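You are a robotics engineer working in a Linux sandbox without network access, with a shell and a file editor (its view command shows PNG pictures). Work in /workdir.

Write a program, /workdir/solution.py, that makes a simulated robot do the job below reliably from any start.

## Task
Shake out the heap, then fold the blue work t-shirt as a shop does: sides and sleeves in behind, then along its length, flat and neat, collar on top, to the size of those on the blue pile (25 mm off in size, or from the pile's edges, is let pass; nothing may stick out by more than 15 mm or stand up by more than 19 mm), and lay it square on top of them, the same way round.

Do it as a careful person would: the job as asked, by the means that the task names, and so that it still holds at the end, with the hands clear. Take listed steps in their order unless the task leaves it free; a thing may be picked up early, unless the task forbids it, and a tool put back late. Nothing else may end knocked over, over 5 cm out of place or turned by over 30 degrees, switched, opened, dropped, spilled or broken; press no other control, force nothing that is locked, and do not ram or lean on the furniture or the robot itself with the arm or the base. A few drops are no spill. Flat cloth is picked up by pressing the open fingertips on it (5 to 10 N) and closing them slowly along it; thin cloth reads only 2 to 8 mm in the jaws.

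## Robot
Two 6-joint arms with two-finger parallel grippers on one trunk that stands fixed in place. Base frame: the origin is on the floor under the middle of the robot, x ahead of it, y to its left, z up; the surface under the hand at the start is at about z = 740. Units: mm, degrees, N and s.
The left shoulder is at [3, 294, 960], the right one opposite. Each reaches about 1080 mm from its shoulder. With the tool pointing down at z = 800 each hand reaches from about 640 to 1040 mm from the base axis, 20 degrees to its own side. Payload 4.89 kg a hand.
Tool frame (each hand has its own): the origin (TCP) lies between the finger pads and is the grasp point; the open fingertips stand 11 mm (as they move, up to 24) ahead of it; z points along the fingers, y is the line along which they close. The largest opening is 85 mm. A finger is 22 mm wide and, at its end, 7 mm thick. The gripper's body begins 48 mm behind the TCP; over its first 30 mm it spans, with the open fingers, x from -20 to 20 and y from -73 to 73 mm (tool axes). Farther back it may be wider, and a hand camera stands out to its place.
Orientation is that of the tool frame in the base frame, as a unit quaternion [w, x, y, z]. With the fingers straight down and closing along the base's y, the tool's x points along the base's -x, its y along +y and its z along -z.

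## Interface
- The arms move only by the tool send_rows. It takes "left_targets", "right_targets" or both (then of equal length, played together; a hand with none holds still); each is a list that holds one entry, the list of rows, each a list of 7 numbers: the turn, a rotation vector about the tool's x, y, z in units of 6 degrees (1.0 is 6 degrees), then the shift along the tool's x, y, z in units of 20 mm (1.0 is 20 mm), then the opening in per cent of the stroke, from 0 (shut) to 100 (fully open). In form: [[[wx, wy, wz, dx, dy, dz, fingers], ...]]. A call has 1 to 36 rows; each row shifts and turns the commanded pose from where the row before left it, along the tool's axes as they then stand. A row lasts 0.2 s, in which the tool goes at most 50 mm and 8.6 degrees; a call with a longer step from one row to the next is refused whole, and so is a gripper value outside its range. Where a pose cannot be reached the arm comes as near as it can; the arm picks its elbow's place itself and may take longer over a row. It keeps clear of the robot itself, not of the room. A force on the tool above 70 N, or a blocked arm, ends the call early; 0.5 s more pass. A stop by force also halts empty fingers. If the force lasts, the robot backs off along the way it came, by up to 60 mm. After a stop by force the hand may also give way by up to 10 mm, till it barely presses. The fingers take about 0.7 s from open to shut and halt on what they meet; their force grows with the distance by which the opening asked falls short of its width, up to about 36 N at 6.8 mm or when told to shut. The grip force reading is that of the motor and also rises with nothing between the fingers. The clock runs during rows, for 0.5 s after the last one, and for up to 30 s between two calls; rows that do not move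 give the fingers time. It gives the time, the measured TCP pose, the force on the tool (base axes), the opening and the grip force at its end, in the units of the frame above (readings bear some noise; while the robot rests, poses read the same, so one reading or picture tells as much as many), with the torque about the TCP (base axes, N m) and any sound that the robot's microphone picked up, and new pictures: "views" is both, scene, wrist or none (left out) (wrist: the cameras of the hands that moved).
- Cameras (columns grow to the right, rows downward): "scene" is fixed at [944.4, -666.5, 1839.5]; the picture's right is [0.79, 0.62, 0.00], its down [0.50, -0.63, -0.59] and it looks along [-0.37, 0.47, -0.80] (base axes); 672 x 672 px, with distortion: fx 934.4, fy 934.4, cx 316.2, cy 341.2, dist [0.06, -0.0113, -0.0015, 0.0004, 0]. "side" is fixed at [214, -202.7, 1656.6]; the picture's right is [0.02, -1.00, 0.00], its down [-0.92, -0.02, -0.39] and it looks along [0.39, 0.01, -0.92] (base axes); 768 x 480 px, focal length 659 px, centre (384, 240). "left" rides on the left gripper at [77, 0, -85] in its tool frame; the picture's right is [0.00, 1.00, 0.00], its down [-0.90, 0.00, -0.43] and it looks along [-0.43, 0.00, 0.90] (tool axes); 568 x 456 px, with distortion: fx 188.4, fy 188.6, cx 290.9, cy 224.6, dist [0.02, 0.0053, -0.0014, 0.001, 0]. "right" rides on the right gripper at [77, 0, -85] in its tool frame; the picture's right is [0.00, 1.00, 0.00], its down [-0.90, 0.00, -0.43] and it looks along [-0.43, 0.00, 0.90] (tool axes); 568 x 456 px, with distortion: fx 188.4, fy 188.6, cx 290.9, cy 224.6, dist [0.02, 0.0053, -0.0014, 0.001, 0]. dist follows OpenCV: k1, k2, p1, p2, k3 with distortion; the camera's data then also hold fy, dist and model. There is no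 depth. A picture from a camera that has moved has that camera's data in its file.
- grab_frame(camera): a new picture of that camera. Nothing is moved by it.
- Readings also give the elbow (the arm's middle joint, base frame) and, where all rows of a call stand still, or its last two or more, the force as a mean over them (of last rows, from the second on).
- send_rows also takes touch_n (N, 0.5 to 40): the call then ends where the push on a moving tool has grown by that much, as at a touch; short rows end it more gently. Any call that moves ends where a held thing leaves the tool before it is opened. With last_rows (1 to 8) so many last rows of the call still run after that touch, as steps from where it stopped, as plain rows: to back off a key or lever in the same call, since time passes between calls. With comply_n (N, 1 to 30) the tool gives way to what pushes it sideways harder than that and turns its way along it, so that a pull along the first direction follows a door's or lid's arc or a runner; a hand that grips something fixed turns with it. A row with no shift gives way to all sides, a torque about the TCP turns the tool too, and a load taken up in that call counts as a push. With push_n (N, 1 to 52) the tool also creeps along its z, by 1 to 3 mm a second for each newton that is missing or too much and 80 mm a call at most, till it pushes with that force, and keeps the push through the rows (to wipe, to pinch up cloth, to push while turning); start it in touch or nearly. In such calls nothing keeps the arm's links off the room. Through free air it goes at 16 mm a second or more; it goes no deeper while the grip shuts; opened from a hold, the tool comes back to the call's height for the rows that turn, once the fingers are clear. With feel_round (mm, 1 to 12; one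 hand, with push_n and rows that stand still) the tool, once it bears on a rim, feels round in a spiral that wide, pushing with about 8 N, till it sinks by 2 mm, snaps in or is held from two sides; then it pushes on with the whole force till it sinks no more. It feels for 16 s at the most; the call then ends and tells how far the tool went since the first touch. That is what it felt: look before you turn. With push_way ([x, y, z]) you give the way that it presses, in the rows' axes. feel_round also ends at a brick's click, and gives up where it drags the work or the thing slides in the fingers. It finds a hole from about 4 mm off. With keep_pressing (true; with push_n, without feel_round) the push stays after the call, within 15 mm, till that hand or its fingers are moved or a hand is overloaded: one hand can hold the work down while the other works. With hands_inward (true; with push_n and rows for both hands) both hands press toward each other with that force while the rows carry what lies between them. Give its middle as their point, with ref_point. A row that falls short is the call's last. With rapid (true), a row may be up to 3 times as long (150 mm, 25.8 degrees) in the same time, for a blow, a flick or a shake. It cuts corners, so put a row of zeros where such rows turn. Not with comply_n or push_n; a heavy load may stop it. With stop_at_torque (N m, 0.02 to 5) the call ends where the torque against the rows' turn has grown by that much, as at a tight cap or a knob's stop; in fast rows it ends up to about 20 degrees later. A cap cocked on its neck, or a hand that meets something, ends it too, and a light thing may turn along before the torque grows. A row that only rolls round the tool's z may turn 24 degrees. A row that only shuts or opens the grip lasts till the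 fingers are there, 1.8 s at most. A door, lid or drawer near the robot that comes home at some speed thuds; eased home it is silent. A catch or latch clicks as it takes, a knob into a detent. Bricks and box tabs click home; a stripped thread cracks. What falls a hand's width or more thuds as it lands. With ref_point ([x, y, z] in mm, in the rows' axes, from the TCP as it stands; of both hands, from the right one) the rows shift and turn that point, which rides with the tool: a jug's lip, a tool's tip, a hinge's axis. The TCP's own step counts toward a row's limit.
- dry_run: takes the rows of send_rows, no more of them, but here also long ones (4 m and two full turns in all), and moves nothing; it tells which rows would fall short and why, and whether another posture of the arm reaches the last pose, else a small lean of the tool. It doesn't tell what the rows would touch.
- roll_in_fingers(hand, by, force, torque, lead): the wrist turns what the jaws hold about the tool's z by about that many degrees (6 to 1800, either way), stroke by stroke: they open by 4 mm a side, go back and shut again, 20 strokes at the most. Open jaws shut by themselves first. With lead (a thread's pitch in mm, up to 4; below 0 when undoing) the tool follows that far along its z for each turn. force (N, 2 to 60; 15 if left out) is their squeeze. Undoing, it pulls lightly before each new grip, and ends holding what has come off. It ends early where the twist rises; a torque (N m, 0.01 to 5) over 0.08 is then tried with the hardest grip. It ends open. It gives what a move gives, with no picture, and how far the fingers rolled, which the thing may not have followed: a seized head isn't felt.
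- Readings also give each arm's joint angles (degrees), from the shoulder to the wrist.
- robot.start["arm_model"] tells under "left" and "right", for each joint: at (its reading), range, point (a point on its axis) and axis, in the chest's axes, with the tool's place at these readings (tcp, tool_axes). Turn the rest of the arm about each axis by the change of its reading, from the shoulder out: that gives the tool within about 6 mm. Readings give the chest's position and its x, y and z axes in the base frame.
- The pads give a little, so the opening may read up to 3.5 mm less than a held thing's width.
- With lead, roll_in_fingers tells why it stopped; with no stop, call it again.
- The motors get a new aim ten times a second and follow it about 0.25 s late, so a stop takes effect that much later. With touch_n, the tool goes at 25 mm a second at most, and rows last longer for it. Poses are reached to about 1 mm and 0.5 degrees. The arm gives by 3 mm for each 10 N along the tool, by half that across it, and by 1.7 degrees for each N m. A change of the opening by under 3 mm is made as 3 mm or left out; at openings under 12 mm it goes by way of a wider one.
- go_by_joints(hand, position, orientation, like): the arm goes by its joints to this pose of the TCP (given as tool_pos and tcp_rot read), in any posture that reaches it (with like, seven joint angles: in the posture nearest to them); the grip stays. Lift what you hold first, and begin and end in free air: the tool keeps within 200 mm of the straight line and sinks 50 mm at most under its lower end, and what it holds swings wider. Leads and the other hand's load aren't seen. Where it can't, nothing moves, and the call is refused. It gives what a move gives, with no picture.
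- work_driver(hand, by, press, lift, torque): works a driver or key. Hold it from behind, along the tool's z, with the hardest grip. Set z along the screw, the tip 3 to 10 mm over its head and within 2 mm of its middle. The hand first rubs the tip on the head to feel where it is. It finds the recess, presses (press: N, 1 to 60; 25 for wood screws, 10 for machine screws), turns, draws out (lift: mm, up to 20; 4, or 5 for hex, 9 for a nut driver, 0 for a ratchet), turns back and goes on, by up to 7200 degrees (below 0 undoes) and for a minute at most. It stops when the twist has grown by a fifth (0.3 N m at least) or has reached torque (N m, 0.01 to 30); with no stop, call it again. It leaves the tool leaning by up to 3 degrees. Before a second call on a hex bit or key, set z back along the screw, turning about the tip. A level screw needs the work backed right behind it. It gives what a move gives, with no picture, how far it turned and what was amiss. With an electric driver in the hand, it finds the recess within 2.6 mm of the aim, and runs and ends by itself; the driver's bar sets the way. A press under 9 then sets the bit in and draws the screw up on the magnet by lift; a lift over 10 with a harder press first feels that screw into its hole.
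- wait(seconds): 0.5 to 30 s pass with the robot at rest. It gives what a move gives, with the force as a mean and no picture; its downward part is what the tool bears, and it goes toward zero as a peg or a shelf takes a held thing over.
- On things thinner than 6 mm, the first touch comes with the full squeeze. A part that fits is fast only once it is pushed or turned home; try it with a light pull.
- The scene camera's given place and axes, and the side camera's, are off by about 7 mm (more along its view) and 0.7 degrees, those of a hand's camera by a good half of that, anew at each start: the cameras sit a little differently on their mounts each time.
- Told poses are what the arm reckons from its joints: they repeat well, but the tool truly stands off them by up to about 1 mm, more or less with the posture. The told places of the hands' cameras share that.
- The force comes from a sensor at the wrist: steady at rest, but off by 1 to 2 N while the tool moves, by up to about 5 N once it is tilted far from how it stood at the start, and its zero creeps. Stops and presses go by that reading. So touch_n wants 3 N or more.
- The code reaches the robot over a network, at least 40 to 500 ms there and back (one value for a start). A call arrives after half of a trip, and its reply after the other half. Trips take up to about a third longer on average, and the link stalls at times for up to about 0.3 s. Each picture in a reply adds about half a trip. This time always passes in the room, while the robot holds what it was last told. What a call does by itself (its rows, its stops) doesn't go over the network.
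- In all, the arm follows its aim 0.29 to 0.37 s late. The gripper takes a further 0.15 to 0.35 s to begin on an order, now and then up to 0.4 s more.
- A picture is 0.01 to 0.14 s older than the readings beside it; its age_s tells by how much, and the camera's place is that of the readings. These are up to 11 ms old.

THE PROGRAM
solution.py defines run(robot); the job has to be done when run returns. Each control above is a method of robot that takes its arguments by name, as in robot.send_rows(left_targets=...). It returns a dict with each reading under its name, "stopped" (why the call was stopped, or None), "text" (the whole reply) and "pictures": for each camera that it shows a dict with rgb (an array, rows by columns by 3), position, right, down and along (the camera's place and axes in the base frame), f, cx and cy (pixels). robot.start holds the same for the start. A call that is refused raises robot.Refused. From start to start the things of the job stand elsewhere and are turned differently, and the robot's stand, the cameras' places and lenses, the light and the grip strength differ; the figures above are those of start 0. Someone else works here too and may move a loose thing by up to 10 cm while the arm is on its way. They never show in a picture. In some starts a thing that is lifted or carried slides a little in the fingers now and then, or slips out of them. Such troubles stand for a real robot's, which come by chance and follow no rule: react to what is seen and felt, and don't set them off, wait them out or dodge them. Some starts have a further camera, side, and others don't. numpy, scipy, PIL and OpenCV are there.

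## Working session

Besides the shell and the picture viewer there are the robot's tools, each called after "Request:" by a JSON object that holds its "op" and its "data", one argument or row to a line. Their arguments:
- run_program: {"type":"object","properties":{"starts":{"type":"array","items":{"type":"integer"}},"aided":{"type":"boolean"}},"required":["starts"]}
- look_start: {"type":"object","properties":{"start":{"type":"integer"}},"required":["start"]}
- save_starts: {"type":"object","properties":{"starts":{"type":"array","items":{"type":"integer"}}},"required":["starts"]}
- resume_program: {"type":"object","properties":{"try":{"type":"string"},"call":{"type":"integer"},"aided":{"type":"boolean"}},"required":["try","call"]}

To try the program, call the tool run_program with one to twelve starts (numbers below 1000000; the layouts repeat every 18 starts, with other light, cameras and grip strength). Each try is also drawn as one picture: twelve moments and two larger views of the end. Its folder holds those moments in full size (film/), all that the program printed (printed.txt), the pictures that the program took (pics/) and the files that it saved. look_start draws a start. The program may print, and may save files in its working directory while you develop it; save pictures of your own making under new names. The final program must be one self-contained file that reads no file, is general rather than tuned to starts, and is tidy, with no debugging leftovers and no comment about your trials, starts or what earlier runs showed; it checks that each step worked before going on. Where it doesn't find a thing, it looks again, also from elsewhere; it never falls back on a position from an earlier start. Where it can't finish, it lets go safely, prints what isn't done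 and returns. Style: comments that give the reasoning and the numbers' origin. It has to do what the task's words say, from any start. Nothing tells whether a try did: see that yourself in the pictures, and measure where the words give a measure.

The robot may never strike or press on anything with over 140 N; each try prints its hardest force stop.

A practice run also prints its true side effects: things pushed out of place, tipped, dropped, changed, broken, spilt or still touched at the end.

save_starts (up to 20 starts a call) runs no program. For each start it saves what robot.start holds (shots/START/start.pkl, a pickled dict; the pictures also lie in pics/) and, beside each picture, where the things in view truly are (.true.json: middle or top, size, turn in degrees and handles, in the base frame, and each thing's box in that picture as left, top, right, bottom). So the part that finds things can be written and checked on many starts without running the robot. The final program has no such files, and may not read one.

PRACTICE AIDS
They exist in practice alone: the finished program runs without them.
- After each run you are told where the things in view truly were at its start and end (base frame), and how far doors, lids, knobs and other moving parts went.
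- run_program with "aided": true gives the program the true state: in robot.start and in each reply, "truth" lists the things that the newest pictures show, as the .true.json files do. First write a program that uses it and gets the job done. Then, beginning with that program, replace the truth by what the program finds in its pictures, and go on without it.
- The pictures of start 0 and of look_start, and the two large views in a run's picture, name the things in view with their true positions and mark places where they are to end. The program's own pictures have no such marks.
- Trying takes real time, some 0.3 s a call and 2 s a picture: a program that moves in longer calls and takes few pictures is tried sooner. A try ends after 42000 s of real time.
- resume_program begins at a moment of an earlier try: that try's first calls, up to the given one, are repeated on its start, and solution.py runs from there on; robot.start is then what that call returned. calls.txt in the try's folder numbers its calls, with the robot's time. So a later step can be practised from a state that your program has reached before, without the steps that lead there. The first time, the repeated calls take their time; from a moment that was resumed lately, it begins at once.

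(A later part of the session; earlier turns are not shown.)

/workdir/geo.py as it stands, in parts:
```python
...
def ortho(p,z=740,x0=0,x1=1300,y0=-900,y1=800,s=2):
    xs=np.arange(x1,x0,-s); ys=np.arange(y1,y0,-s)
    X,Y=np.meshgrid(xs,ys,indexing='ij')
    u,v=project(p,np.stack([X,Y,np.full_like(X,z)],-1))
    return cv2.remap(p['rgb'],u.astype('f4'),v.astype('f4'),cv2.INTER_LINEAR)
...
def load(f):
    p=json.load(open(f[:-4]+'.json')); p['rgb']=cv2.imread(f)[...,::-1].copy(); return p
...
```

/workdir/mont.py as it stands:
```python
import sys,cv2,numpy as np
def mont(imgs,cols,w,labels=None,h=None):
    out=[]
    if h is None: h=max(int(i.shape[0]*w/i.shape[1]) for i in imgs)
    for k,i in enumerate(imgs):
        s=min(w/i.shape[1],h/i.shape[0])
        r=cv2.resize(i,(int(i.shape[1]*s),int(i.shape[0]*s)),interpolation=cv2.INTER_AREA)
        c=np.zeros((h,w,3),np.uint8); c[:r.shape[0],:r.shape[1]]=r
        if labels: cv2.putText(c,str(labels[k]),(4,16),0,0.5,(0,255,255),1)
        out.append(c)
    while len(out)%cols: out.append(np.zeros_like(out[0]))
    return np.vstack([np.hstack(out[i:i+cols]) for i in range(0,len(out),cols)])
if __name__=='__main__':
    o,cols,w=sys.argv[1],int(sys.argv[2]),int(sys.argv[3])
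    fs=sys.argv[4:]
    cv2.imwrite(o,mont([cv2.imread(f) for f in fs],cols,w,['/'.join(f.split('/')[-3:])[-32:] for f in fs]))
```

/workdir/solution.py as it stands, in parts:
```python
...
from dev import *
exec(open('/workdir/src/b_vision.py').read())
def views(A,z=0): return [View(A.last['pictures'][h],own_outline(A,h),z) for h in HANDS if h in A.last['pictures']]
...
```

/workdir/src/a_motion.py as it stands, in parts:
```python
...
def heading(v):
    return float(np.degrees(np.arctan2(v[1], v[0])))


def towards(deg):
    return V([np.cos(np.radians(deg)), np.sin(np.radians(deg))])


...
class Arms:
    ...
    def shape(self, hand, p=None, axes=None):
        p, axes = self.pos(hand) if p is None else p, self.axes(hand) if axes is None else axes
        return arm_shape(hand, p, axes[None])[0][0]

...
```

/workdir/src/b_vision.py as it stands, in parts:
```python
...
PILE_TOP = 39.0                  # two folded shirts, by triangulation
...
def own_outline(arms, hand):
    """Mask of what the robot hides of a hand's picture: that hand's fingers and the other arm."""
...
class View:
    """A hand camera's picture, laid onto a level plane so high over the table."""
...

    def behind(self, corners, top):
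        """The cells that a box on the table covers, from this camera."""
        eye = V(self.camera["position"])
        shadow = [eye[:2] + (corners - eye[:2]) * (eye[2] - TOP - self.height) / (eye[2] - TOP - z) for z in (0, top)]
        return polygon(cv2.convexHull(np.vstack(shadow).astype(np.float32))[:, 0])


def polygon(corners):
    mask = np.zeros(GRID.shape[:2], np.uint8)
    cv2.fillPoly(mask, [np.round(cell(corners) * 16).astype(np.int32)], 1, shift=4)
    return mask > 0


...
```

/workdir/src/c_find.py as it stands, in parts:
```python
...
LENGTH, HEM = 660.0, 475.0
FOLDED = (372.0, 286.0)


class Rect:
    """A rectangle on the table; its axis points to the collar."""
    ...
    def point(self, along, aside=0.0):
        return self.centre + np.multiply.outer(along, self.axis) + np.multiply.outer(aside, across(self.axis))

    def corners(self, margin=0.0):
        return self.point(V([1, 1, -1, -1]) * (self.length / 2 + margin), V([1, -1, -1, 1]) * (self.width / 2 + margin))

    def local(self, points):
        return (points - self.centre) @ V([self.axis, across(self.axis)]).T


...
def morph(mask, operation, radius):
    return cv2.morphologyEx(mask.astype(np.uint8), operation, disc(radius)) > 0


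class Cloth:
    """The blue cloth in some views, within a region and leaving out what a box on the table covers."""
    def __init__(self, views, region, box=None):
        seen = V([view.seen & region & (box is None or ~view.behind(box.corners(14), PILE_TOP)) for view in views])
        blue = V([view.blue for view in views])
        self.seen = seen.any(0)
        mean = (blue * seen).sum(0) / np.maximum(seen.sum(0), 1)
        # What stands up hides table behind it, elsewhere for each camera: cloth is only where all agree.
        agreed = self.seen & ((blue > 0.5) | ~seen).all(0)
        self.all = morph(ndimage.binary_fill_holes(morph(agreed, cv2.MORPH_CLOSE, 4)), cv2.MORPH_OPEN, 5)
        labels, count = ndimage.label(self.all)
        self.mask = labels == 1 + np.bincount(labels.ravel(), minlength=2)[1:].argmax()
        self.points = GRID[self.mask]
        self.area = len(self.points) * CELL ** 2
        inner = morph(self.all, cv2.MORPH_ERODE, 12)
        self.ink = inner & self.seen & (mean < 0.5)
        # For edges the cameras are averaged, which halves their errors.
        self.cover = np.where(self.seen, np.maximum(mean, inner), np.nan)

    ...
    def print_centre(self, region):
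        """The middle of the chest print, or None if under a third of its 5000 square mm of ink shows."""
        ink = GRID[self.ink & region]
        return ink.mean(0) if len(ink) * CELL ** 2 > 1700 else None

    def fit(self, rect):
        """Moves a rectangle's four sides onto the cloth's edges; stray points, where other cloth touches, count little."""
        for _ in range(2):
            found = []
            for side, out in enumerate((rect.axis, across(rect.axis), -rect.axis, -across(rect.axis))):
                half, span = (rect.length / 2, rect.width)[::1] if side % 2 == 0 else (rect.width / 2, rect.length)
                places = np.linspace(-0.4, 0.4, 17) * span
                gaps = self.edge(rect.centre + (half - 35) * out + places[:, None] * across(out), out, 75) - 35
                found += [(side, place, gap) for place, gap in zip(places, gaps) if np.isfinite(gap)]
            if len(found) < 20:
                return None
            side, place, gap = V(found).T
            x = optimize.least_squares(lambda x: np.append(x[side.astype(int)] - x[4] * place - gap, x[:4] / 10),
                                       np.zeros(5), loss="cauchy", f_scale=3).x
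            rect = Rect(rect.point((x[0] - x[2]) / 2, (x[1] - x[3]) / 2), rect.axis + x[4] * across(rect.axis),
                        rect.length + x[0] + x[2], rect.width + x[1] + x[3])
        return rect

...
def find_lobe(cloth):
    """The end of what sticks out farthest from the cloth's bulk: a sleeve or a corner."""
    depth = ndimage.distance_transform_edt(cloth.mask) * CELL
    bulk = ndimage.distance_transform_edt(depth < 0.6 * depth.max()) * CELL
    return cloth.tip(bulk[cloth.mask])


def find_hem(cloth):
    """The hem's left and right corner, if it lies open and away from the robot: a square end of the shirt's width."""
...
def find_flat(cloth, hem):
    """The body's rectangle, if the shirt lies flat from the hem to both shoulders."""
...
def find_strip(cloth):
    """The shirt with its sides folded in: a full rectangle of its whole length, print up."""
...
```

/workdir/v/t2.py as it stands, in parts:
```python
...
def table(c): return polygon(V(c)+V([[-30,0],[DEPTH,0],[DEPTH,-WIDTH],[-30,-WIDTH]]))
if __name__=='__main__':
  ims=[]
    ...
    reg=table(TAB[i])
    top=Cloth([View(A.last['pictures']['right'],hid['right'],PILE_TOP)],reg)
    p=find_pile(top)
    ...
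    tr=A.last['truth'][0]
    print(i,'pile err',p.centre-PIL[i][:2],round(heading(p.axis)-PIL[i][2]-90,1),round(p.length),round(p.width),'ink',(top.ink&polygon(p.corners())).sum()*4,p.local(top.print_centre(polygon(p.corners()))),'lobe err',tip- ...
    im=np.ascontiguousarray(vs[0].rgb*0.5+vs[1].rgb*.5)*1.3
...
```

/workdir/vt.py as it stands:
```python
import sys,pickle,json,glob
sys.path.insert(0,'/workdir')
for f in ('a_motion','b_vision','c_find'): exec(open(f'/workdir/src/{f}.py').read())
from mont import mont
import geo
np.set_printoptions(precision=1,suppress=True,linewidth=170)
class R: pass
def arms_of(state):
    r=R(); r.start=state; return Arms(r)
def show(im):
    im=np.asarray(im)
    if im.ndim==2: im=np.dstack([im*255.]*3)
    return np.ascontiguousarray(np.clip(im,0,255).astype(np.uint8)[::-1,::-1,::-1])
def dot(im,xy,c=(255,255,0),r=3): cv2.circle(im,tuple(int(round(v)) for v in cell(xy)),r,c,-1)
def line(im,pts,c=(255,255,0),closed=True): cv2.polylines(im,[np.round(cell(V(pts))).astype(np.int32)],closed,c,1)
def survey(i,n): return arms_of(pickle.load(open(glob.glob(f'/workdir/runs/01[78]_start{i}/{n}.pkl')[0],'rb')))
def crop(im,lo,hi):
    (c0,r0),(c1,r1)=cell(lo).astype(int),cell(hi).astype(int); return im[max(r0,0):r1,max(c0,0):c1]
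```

View /workdir/v/a.png

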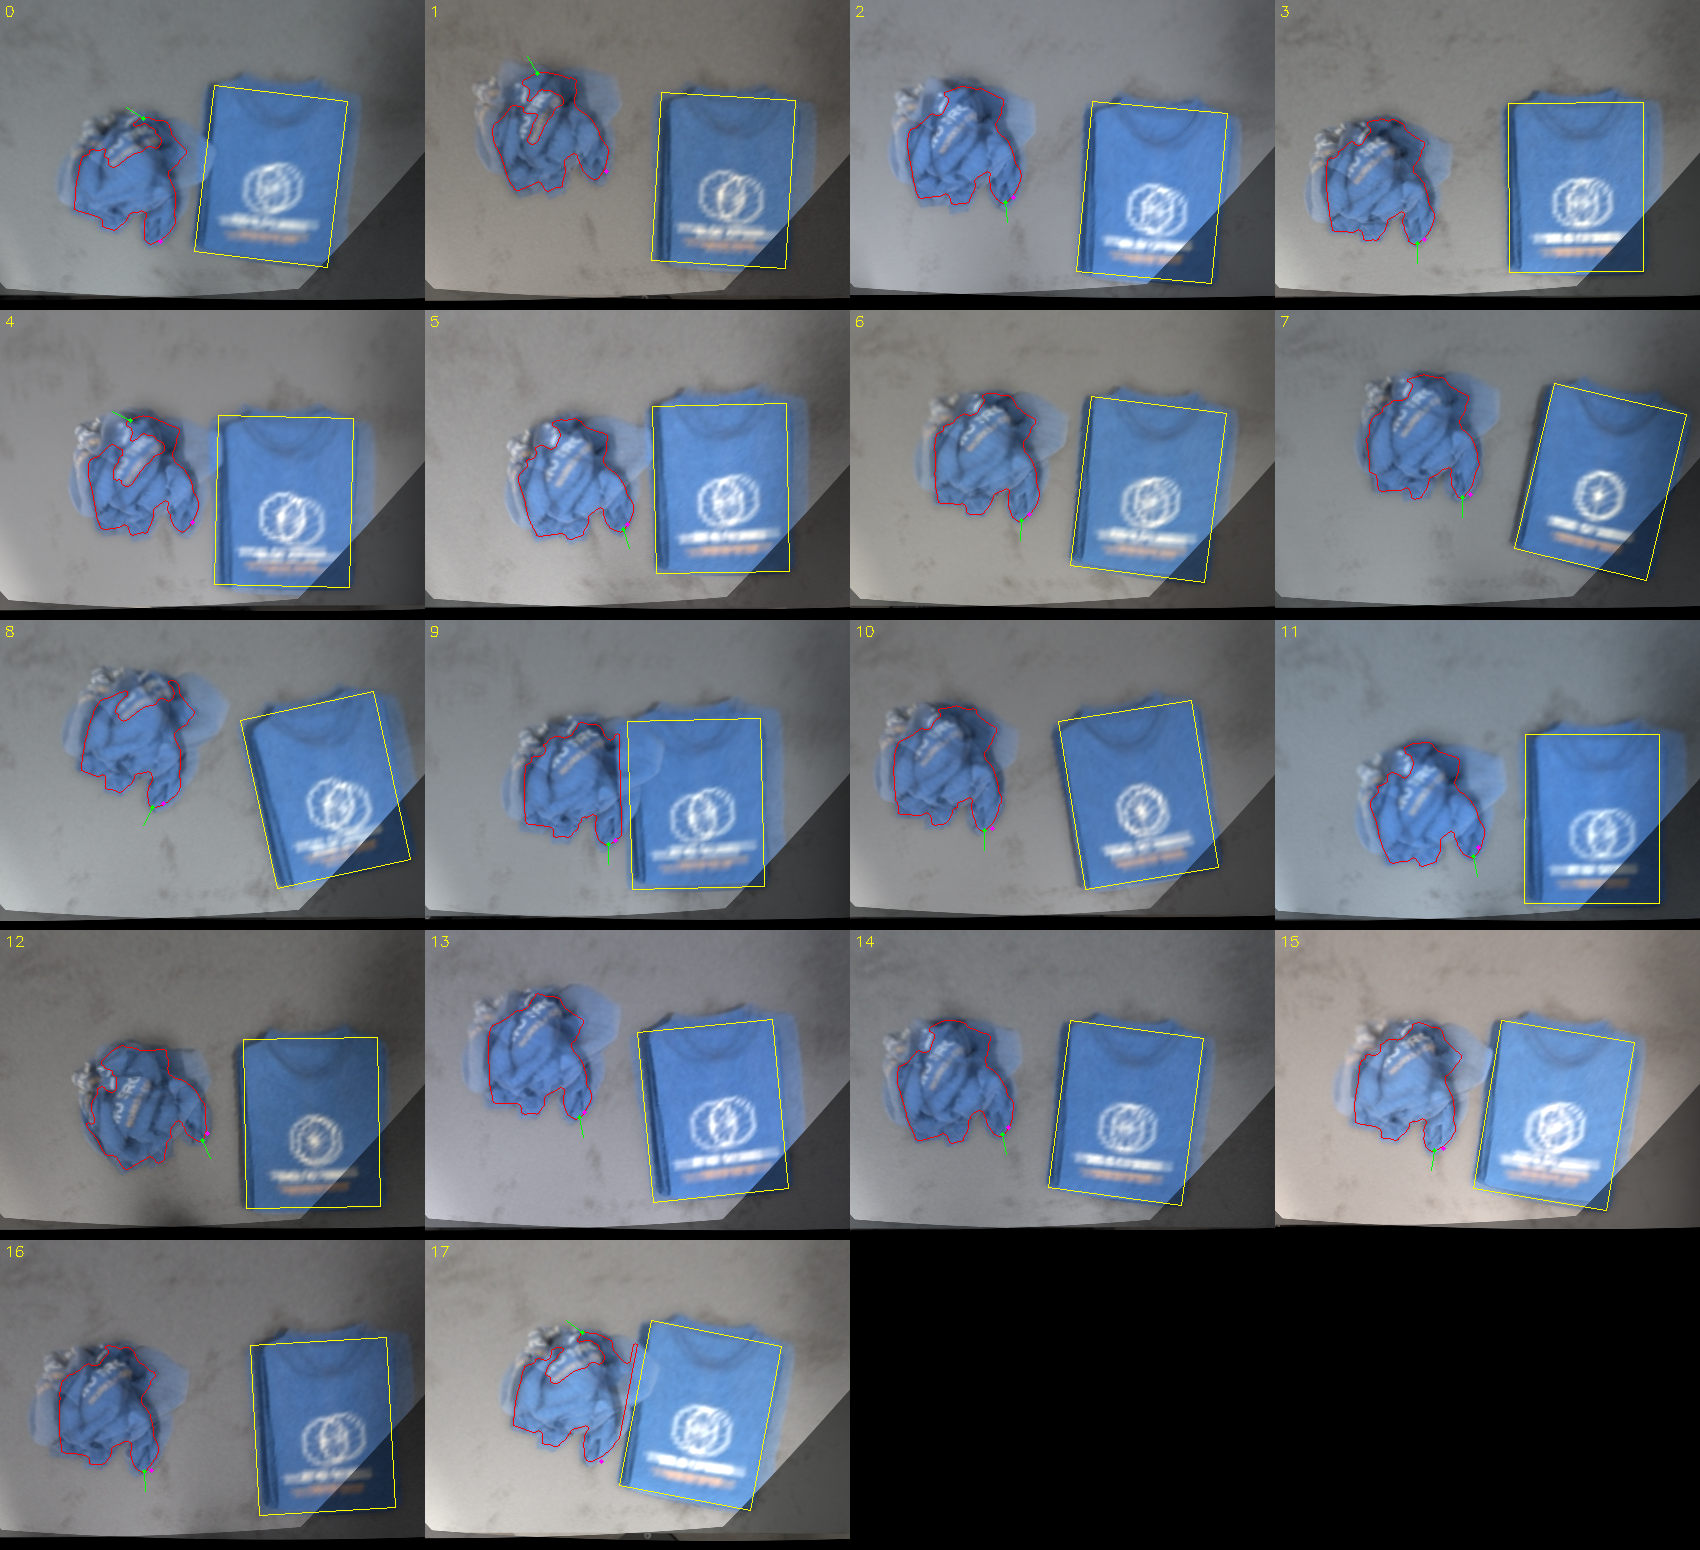

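```bash
cd /workdir && cat > v/t3.py <<'EOF'
from vt import *
from v.t2 import PIL
ims=[]
def box(im,c,yaw,x0,x1,y0,y1,s,col):
    r=Rect(c,towards(yaw+90),372,286)
    pts=np.round([[(y1-p[1])/s,(x1-p[0])/s] for p in r.corners()]).astype(np.int32); cv2.polylines(im,[pts],True,col,1)
for i,src in ((0,'b'),(4,'b'),(17,'b'),(0,'side'),(4,'side'),(17,'side')):
    cam=survey(i,'b').last['pictures']['right'] if src=='b' else geo.load(f'shots/{i}/pics/000_side.png') if glob.glob(f'shots/{i}/pics/000_side.png') else geo.load(f'shots/{i}/pics/000_scene.png')
    cx,cy,yaw=PIL[i]; a=(cx-240,cx+240,cy-220,cy+220,0.8)
    im=np.ascontiguousarray(geo.ortho(cam,779,*a)[...,::-1]); box(im,(cx,cy),yaw,*a,(0,255,255)); ims.append(im)
cv2.imwrite('v/a.png',mont(ims,3,550))
EOF
python v/t3.py
```

```text
(no output)
```

View /workdir/v/a.png

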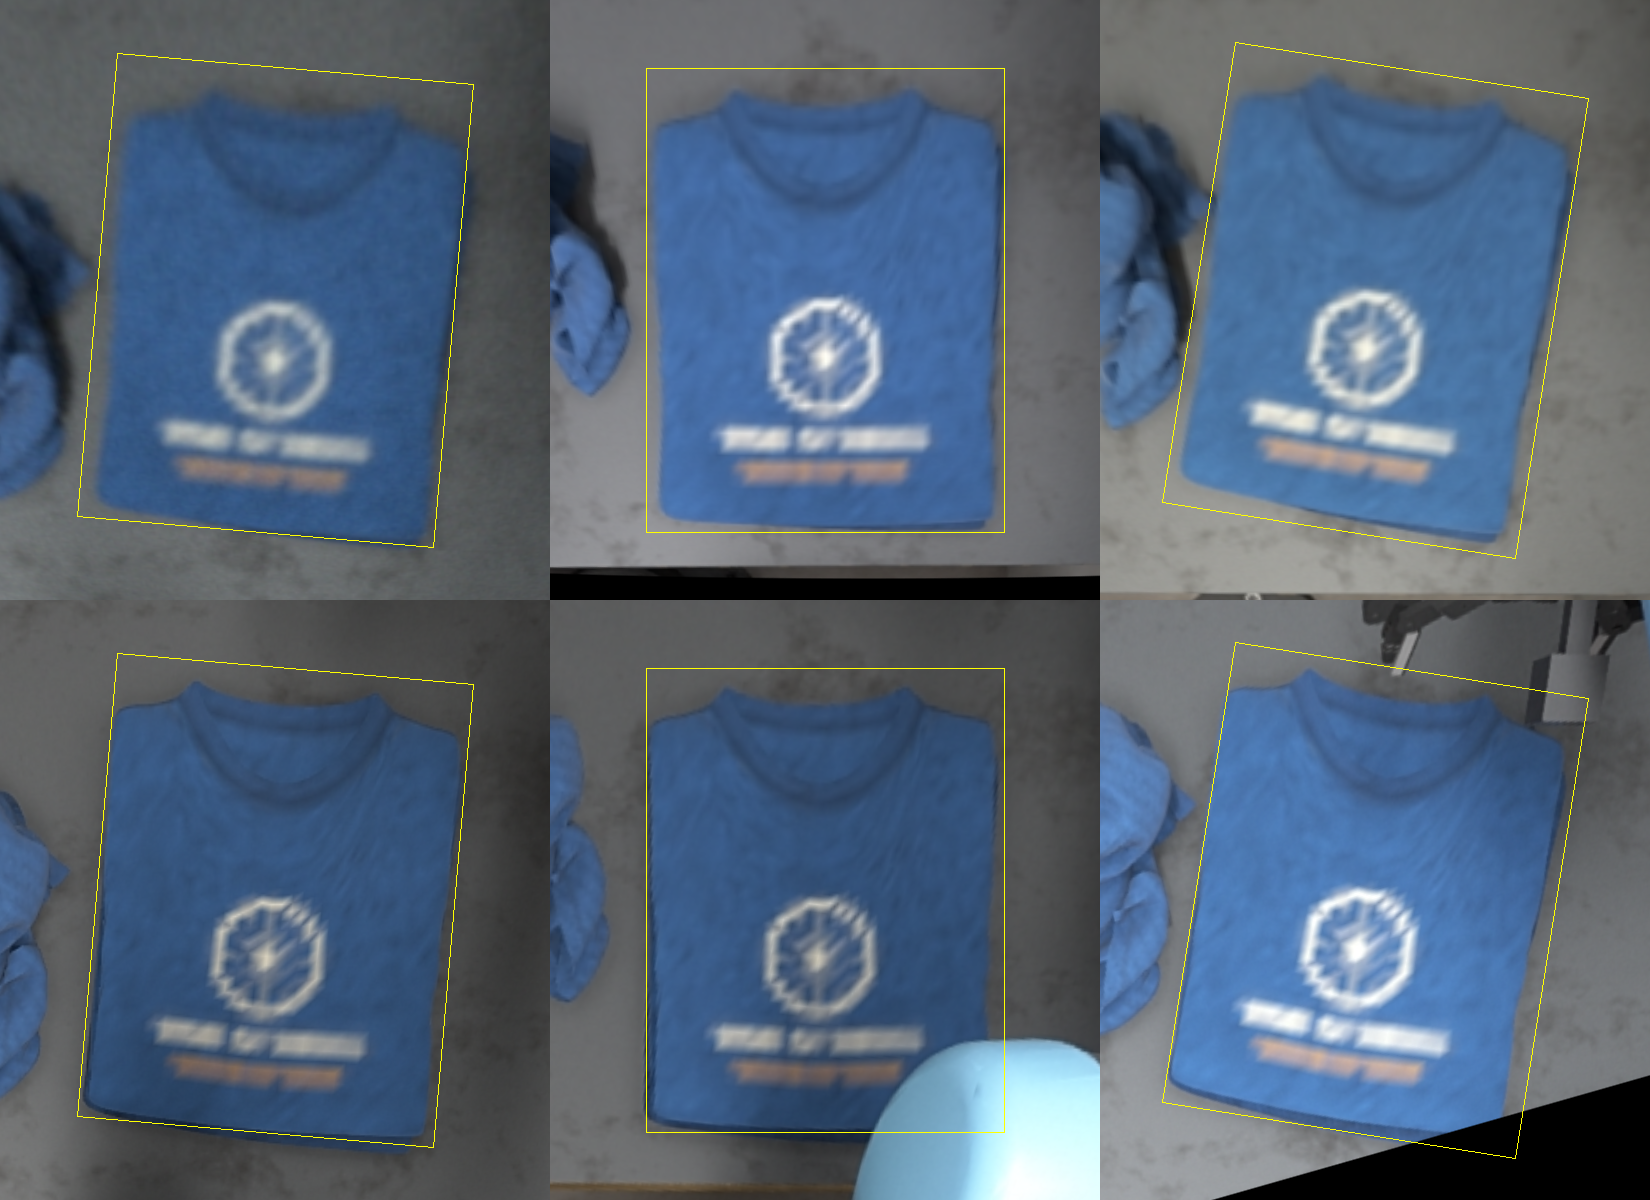

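```bash
cd /workdir && cat > v/t4.py <<'EOF'
from vt import *
from v.t2 import PIL,TAB,table
def hp(v): 
    g=np.log(v.rgb.mean(2)+12); return (cv2.GaussianBlur(g,(0,0),1.5)-cv2.GaussianBlur(g,(0,0),8)).astype(np.float32)
def shift(a,b,m,R=22):
    best=np.zeros((2*R+1,2*R+1))
    r,c=np.nonzero(m)
    ok=(r>R)&(c>R)&(r<a.shape[0]-R-1)&(c<a.shape[1]-R-1); r,c=r[ok][::2],c[ok][::2]
    x=np.clip(a[r,c],-.3,.3); x=x-x.mean()
    for i in range(-R,R+1):
        for j in range(-R,R+1):
            y=np.clip(b[r+i,c+j],-.3,.3); best[i+R,j+R]=(x*y).sum()/np.sqrt((x*x).sum()*((y-y.mean())**2).sum())
    i,j=np.unravel_index(best.argmax(),best.shape); return V([i-R,j-R])*CELL,best.max()
for i in range(0,18):
    A=survey(i,'b'); vs=[View(A.last['pictures'][h],own_outline(A,h),0) for h in HANDS]
    l,r=map(hp,vs); p=Rect(PIL[i][:2],towards(PIL[i][2]+90),372,286)
    bare=table(TAB[i]+V([60,0]))&table(TAB[i]+V([0,40]))&vs[0].seen&vs[1].seen&~morph((vs[0].blue>.3)|(vs[1].blue>.3),cv2.MORPH_DILATE,70)&polygon(p.corners(200))
    s0,q0=shift(r,l,bare); s1,q1=shift(r,l,polygon(Rect(p.point(-50),p.axis,130,120).corners()))
    e=[V(v.camera['position']) for v in vs]; B=e[0][1]-e[1][1]; H=e[0][2]-740; d=-(s1-s0)[1]
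    print(i,s0,round(q0,2),s1,round(q1,2),'height',round(H*d/(B+d),1))
EOF
python v/t4.py
```

```text
0 [-12.  44.] 0.68 [  6. -28.] 0.96 height 68.5
1 [-10.  -4.] 0.69 [-10. -38.] 0.93 height 34.4
2 [-2.  8.] 0.73 [ -8. -28.] 0.66 height 36.3
3 [-2.  2.] 0.81 [  0. -28.] 0.93 height 30.6
4 [-12.  44.] 0.62 [-12. -38.] 0.95 height 76.7
5 [-6. 40.] 0.63 [  6. -32.] 0.95 height 68.5
6 [-4. 12.] 0.68 [  6. -24.] 0.95 height 36.2
7 [-4. 18.] 0.8 [  0. -10.] 0.94 height 28.6
8 [-6. -2.] 0.74 [ -8. -34.] 0.6 height 32.4
9 [-8. 44.] 0.55 [ 12. -38.] 0.96 height 76.7
10 [-10.  44.] 0.75 [-10. -14.] 0.93 height 56.3
11 [ 4. -2.] 0.66 [  2. -38.] 0.66 height 36.1
12 [-8. 16.] 0.64 [ -6. -14.] 0.78 height 30.5
13 [-10.  44.] 0.42 [  8. -40.] 0.95 height 78.4
14 [-14.  44.] 0.51 [ -2. -26.] 0.95 height 66.5
15 [-4. 44.] 0.79 [  8. -26.] 0.95 height 66.3
16 [ 8. -8.] 0.59 [  8. -36.] 0.51 height 28.3
17 [-10.  38.] 0.62 [ -6. -26.] 0.95 height 61.7
```

```bash
cd /workdir && python - <<'EOF'
s=open('src/c_find.py').read()
s=s.replace('''FOLDED = (372.0, 286.0)
''','''FOLDED = (340.0, 272.0)          # a shirt on the pile, from its fold to its shoulders; the collar adds 25
''')
s=s.replace('''~view.behind(box.corners(14), PILE_TOP))''','''~view.behind(box))''')
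s=s.replace('''        agreed = self.seen & ((blue > 0.5) | ~seen).all(0)
        self.all = morph(ndimage.binary_fill_holes(morph(agreed, cv2.MORPH_CLOSE, 4)), cv2.MORPH_OPEN, 5)
''','''        filled = V([ndimage.binary_fill_holes(morph(layer > 0.5, cv2.MORPH_CLOSE, 10)) for layer in blue * seen])
        self.all = morph(self.seen & (filled | ~seen).all(0), cv2.MORPH_OPEN, 6)
''')
s=s.replace('''under a third of its 5000 square mm of ink shows''','''under half of its 12000 square mm show''').replace('> 1700','> 6000')
s=s.replace("labels, count = ndimage.label(self.all)","labels = ndimage.label(self.all)[0]")
s=s.replace('''half, span = (rect.length / 2, rect.width)[::1] if side % 2 == 0 else (rect.width / 2, rect.length)''','''half, span = (rect.width / 2, rect.length) if side % 2 else (rect.length / 2, rect.width)''')
open('src/c_find.py','w').write(s)
s=open('src/b_vision.py').read()
a=s.index('    def behind('); b=s.index('def polygon(')
s=s[:a]+'''    def behind(self, pile):
        """The cells that the pile covers from this camera, whose error grows with the distance."""
        eye = V(self.camera["position"])
        corners = pile.corners(12 + np.linalg.norm(pile.centre - eye[:2]) / 35)
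        corners = np.vstack([corners, pile.point(pile.length / 2 + 32, V([-95, 95]))])
        shadow = [eye[:2] + (corners - eye[:2]) * (eye[2] - TOP - self.height) / (eye[2] - TOP - z) for z in (0, PILE_TOP)]
        return polygon(cv2.convexHull(np.vstack(shadow).astype(np.float32))[:, 0])


'''+s[b:]
open('src/b_vision.py','w').write(s)
EOF
sed -i "s/hid\['right'\],PILE_TOP)/hid['right'],30)/" v/t2.py; python v/t2.py | cut -c1-130
```

```text
0 pile err [-15.1  -4.4] -2.1 341 273 ink 12920 [-73.6   1.5] lobe err [-4. 18.] area 37428.0 hem None strip None 0.26
1 pile err [-7.9  3.1] -1.2 342 272 ink 11872 [-73.7   1.5] lobe err [-14.  20.] area 36220.0 hem None strip None 0.23
2 pile err [-6.3 -3.3] -1.5 346 275 ink 12728 [-75.4   1.4] lobe err [-9. 17.] area 37988.0 hem None strip None 0.22
3 pile err [-5.8 -3.4] -1.1 343 273 ink 12000 [-75.1   1.3] lobe err [-9. 16.] area 39064.0 hem None strip None 0.22
4 pile err [-11.2  -2.1] -1.3 342 274 ink 12040 [-74.8   1.9] lobe err [-18.  18.] area 35712.0 hem None strip None 0.22
5 pile err [-13.   -3.6] -0.9 340 271 ink 12356 [-73.7   1.6] lobe err [-12.   8.] area 37460.0 hem None strip None 0.21
6 pile err [-16.   -4.7] -2.3 346 276 ink 13212 [-74.8   1.6] lobe err [-12.  18.] area 39396.0 hem None strip None 0.21
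7 pile err [-8.6 -8.8] -1.6 346 275 ink 12376 [-74.3   1.6] lobe err [-6. 15.] area 40312.0 hem None strip None 0.21
8 pile err [-9.1 -9.8] -0.7 348 277 ink 12476 [-75.6   1.3] lobe err [185.   2.] area 34120.0 hem None strip None 0.22
9 pile err [-16.6  -2.3] -1.6 342 270 ink 12176 [-73.8   3.2] lobe err [-7. 10.] area 34000.0 hem None strip None 0.21
10 pile err [-0.8 -6.5] -0.8 344 274 ink 12416 [-74.7   1.7] lobe err [-4. 18.] area 38776.0 hem None strip None 0.22
11 pile err [-15.5  -3.3] -1.1 342 273 ink 12812 [-73.7   1.5] lobe err [-16.   9.] area 37564.0 hem None strip None 0.22
12 pile err [-4.4 -9.6] -2.1 343 273 ink 11708 [-75.6   1.1] lobe err [-12.   9.] area 39444.0 hem None strip None 0.22
13 pile err [-16.5  -1.1] -1.5 345 275 ink 12468 [-74.7   1.5] lobe err [-9.  9.] area 37080.0 hem None strip None 0.22
14 pile err [-11.7  -3.9] -1.6 342 273 ink 12056 [-74.    2.1] lobe err [-16.  12.] area 38780.0 hem None strip None 0.22
15 pile err [-12.7  -2.2] -1.5 345 275 ink 13644 [-74.7   1.7] lobe err [-3. 18.] area 37592.0 hem None strip None 0.23
16 pile err [-8.   2.1] -0.8 345 275 ink 12172 [-75.1   0.9] lobe err [-3. 13.] area 36092.0 hem None strip None 0.22
17 pile err [-6.  -1.3] -2.3 339 268 ink 12556 [-73.1   3.6] lobe err [257.  33.] area 35936.0 hem None strip None 0.22
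```

View /workdir/v/a.png

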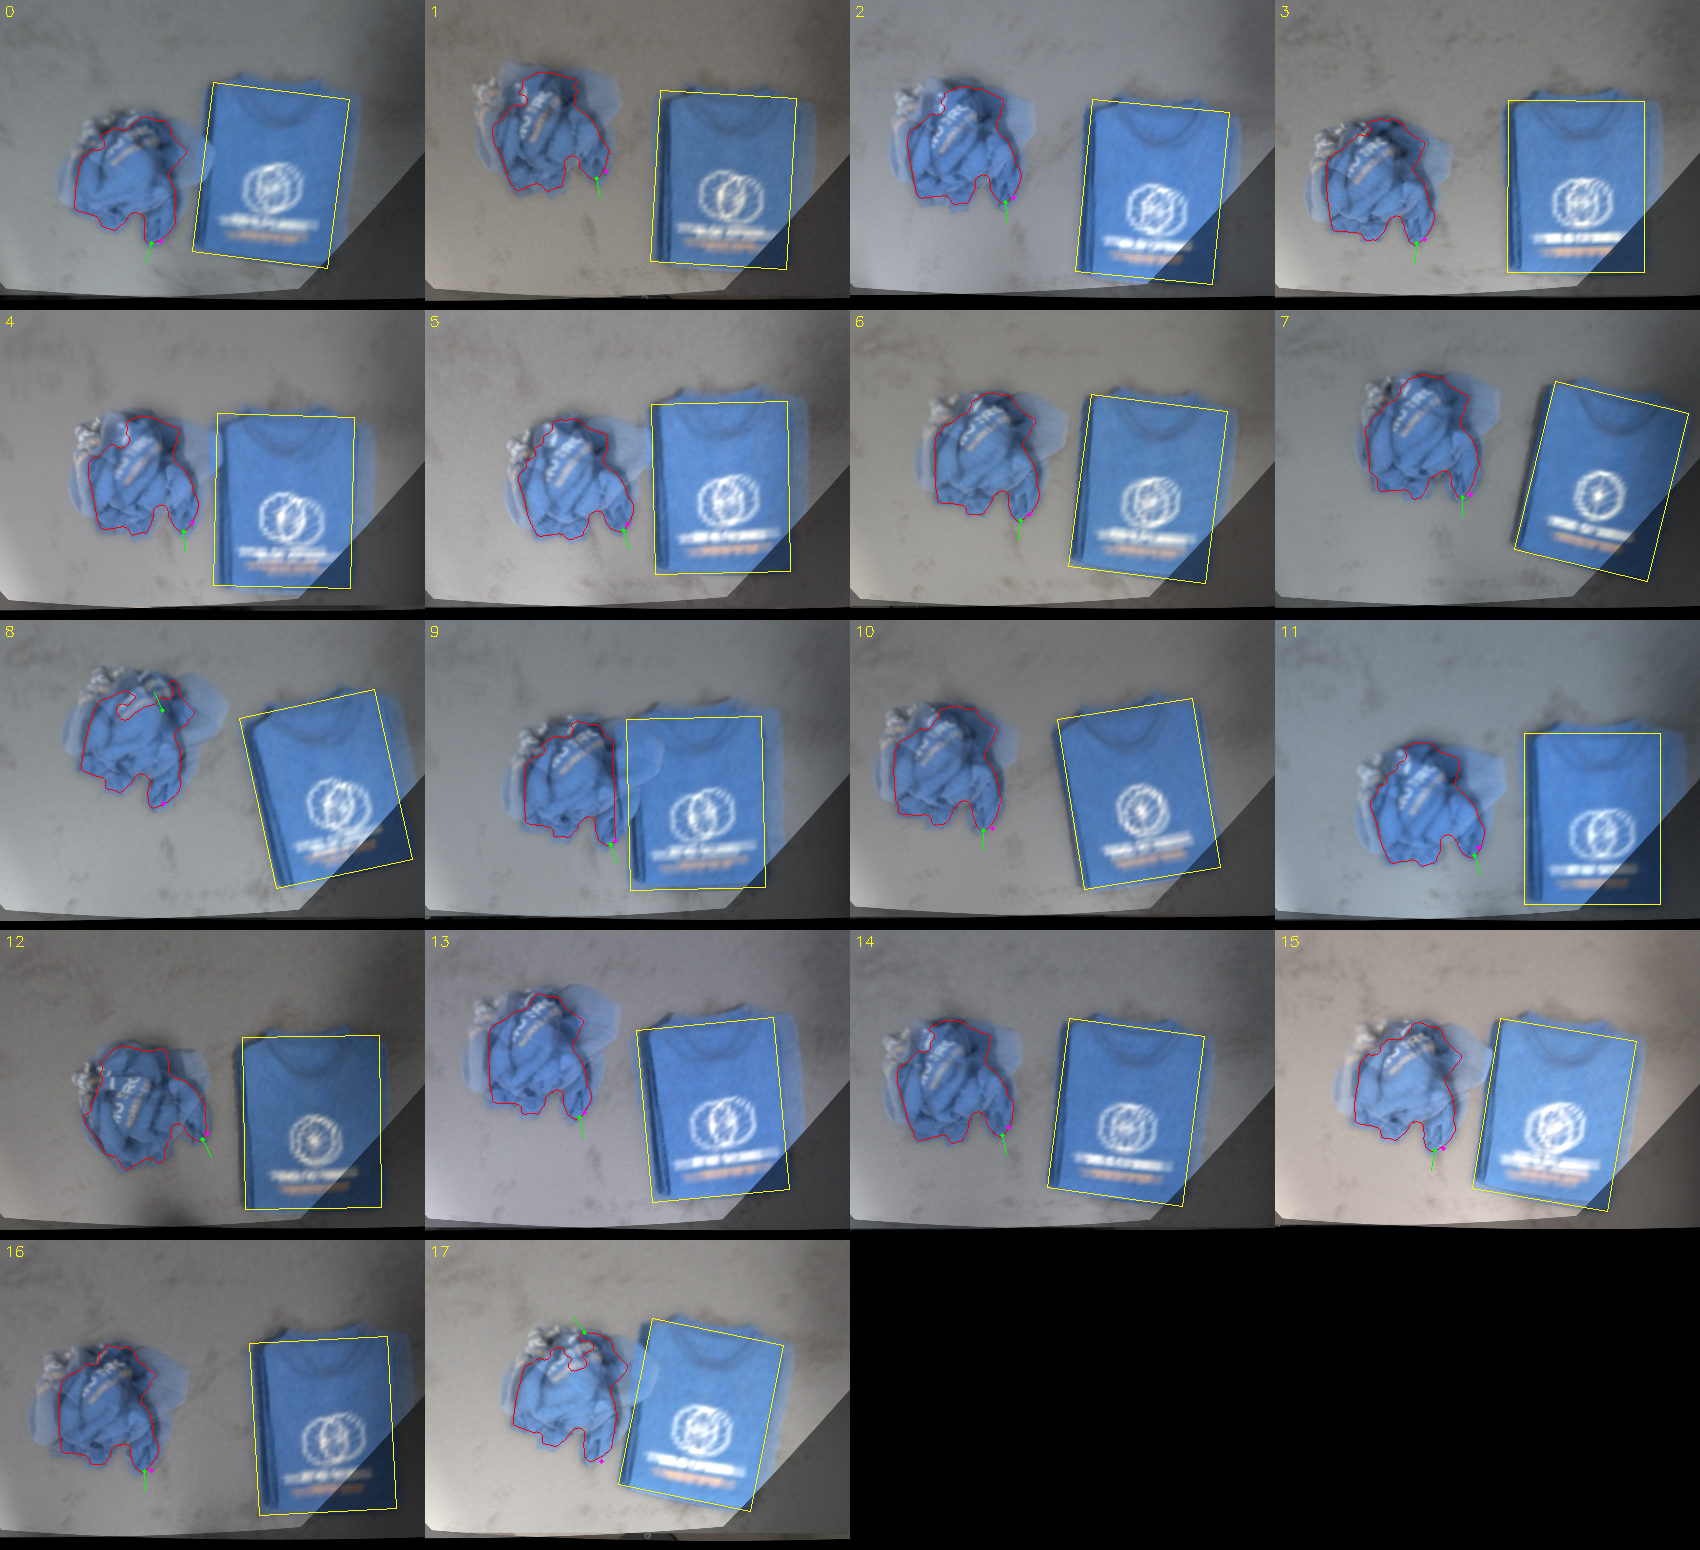

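```bash
cd /workdir && python - <<'EOF'
s=open('src/c_find.py').read()
s=s.replace('''        labels = ndimage.label''','''        self.any = filled.any(0)
        labels = ndimage.label''')
s=s.replace('''    depth = ndimage.distance_transform_edt(cloth.mask) * CELL
''','''    # The bulk stands high, so it is taken with all that it hides from either camera.
    depth = ndimage.distance_transform_edt(cloth.any & morph(cloth.mask, cv2.MORPH_DILATE, 50))
''')
open('src/c_find.py','w').write(s)
EOF
sed -i "s/'area',c.area,'hem'/'margin',margin(c,tip),'hem'/" v/t2.py
python - <<'EOF'
s=open('/workdir/v/t2.py').read()
s=s.replace("if __name__","""def margin(c,tip):
    depth = ndimage.distance_transform_edt(c.any & morph(c.mask, cv2.MORPH_DILATE, 50)); b=(ndimage.distance_transform_edt(depth < 0.6 * depth.max()) * CELL)[c.mask]
    return round(b.max()),round(b[np.linalg.norm(c.points-tip,axis=1)>70].max())
if __name__""")
open('/workdir/v/t2.py','w').write(s)
EOF
cd /workdir; python v/t2.py | sed 's/pile.*lobe//'
```

```text
0  err [-4. 18.] margin (108, 70) hem None strip None 0.29
1  err [-14.  20.] margin (94, 68) hem None strip None 0.25
2  err [-9. 19.] margin (99, 70) hem None strip None 0.23
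3  err [-9. 18.] margin (109, 76) hem None strip None 0.25
4  err [-18.  18.] margin (98, 64) hem None strip None 0.23
5  err [-14.  12.] margin (99, 70) hem None strip None 0.23
6  err [-12.  20.] margin (106, 77) hem None strip None 0.23
7  err [-6. 17.] margin (98, 71) hem None strip None 0.23
8  err [-9. 22.] margin (110, 78) hem None strip None 0.25
9  err [-5. 10.] margin (114, 63) hem None strip None 0.22
10  err [-4. 18.] margin (110, 73) hem None strip None 0.23
11  err [-18.  13.] margin (94, 73) hem None strip None 0.23
12  err [-12.   9.] margin (85, 64) hem None strip None 0.23
13  err [-11.  15.] margin (102, 77) hem None strip None 0.23
14  err [-16.  12.] margin (105, 75) hem None strip None 0.23
15  err [-3. 20.] margin (108, 75) hem None strip None 0.23
16  err [-3. 15.] margin (102, 71) hem None strip None 0.23
17  err [ 1. 19.] margin (104, 69) hem None strip None 0.23
```

```bash
cd /workdir && cat >> vt.py <<'EOF'
def from_pics(prefix,op=48):
    import os
    st={'pictures':{}}
    M=V([[0,1,0],[-.9,0,-.43],[-.43,0,.9]])
    for h in HANDS:
        f=f'/workdir/runs/{prefix}_{h}.png'
        if os.path.exists(f):
            c=geo.load(f); st['pictures'][h]=c
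            ax=Rotation.from_matrix(V([c['right'],c['down'],c['along']]).T@M)
            st[h+'_tool_pos']=V(c['position'])-ax.as_matrix()@V([77,0,-85]); st[h+'_tcp_rot']=np.roll(ax.as_quat(),1)
        else: st[h+'_tool_pos']=V([380,500,810.]); st[h+'_tcp_rot']=[0,0,1,0]
        st[h+'_gripper_width']=op
    return arms_of(st)
EOF
ls runs/010_start3/pics runs/014_start3/pics runs/015_start3/pics| grep -v json | tr '\n' ' '
cat > v/t5.py <<'EOF'
from vt import *
from v.t2 import TAB,table,PIL
ims=[]
for pre,i in (('008_start3/pics/006',3),('008_start4/pics/006',4),('008_start3/pics/016',3),('008_start4/pics/016',4),('008_start3/pics/028',3),('014_start3/pics/047',3),('014_start3/pics/061',3),('015_start3/pics/058',3)):
    A=from_pics(pre); reg=table(TAB[i])
    p=Rect(V(PIL[i][:2])+V([-10,-3]),towards(PIL[i][2]+89),343,273)
    vs=[View(A.last['pictures'][h],own_outline(A,h),3) for h in A.last['pictures']]
    c=Cloth(vs,reg,p); hem=find_hem(c); flat=hem and find_flat(c,hem); strip=find_strip(c)
    im=np.ascontiguousarray(np.mean([v.rgb*(0.5+0.5*v.seen[...,None]) for v in vs],0))*1.3
    im[c.mask^morph(c.mask,cv2.MORPH_ERODE,2)]=(255,0,0); im[c.ink]=(0,255,255); line(im,p.corners())
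    for d in (0,-45):
        tip,out=c.tip(c.points@towards(d)); line(im,[tip,tip+out*40],(0,255,0))
    for h in hem or []: dot(im,h,(255,0,255))
    for r in (flat,strip):
        if r: line(im,r.corners()); print('   ',r.centre,heading(r.axis),r.length,r.width,c.print_centre(c.mask) is not None and r.local(c.print_centre(c.mask)))
    print(pre,'area',c.area,'hem',hem,'ink',c.ink.sum()*4)
    X0,YL=TAB[i]; ims.append(show(crop(im,(X0-60,YL-1100),(X0+820,YL+30))))
cv2.imwrite('v/a.png',mont(ims,3,565))
EOF
python v/t5.py
```

```text
runs/010_start3/pics: 031_side.png 032_left.png 032_right.png 033_left.png 033_right.png 038_left.png 038_right.png 040_side.png 041_scene.png 042_left.png 042_right.png 044_side.png 045_scene.png 047_left.png 047_right.png 049_side.png 050_scene.png 054_right.png 059_left.png 061_side.png 062_scene.png 063_left.png 063_right.png 064_left.png 064_right.png  runs/014_start3/pics: 046_scene.png 047_left.png 047_right.png 049_left.png 049_right.png 050_left.png 050_right.png 054_left.png 054_right.png 055_side.png 056_scene.png 057_left.png 057_right.png 058_scene.png 059_left.png 059_right.png 060_side.png 061_left.png 061_right.png 063_side.png 064_scene.png  runs/015_start3/pics: 047_scene.png 058_left.png 058_right.png 060_side.png 061_left.png 061_right.png 062_left.png 062_right.png 065_left.png 065_right.png 066_side.png 067_scene.png 069_scene.png 071_scene.png 072_left.png 072_right.png 073_side.png 074_scene.png 008_start3/pics/006 area 71128.0 hem None ink 0
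008_start4/pics/006 area 65748.0 hem None ink 0
008_start3/pics/016 area 194540.0 hem None ink 8
    [425. 305.] 151.17196838070456 660.0 453.5922950097522 False
008_start4/pics/016 area 168012.0 hem [array([792., 322.]), array([572., -54.])] ink 4964
008_start3/pics/028 area 256260.0 hem [array([872., 374.]), array([892., -84.])] ink 1724
014_start3/pics/047 area 294912.0 hem None ink 11088
    [535.4 173.7] 91.45177950715393 632.7144329001172 255.6517985829517 [67.  -6.1]
014_start3/pics/061 area 153772.0 hem None ink 11500
    [528.5 133.8] 90.1220754383788 654.8377837191715 294.91277834014346 [79.9 -2.9]
015_start3/pics/058 area 192220.0 hem None ink 11380
```

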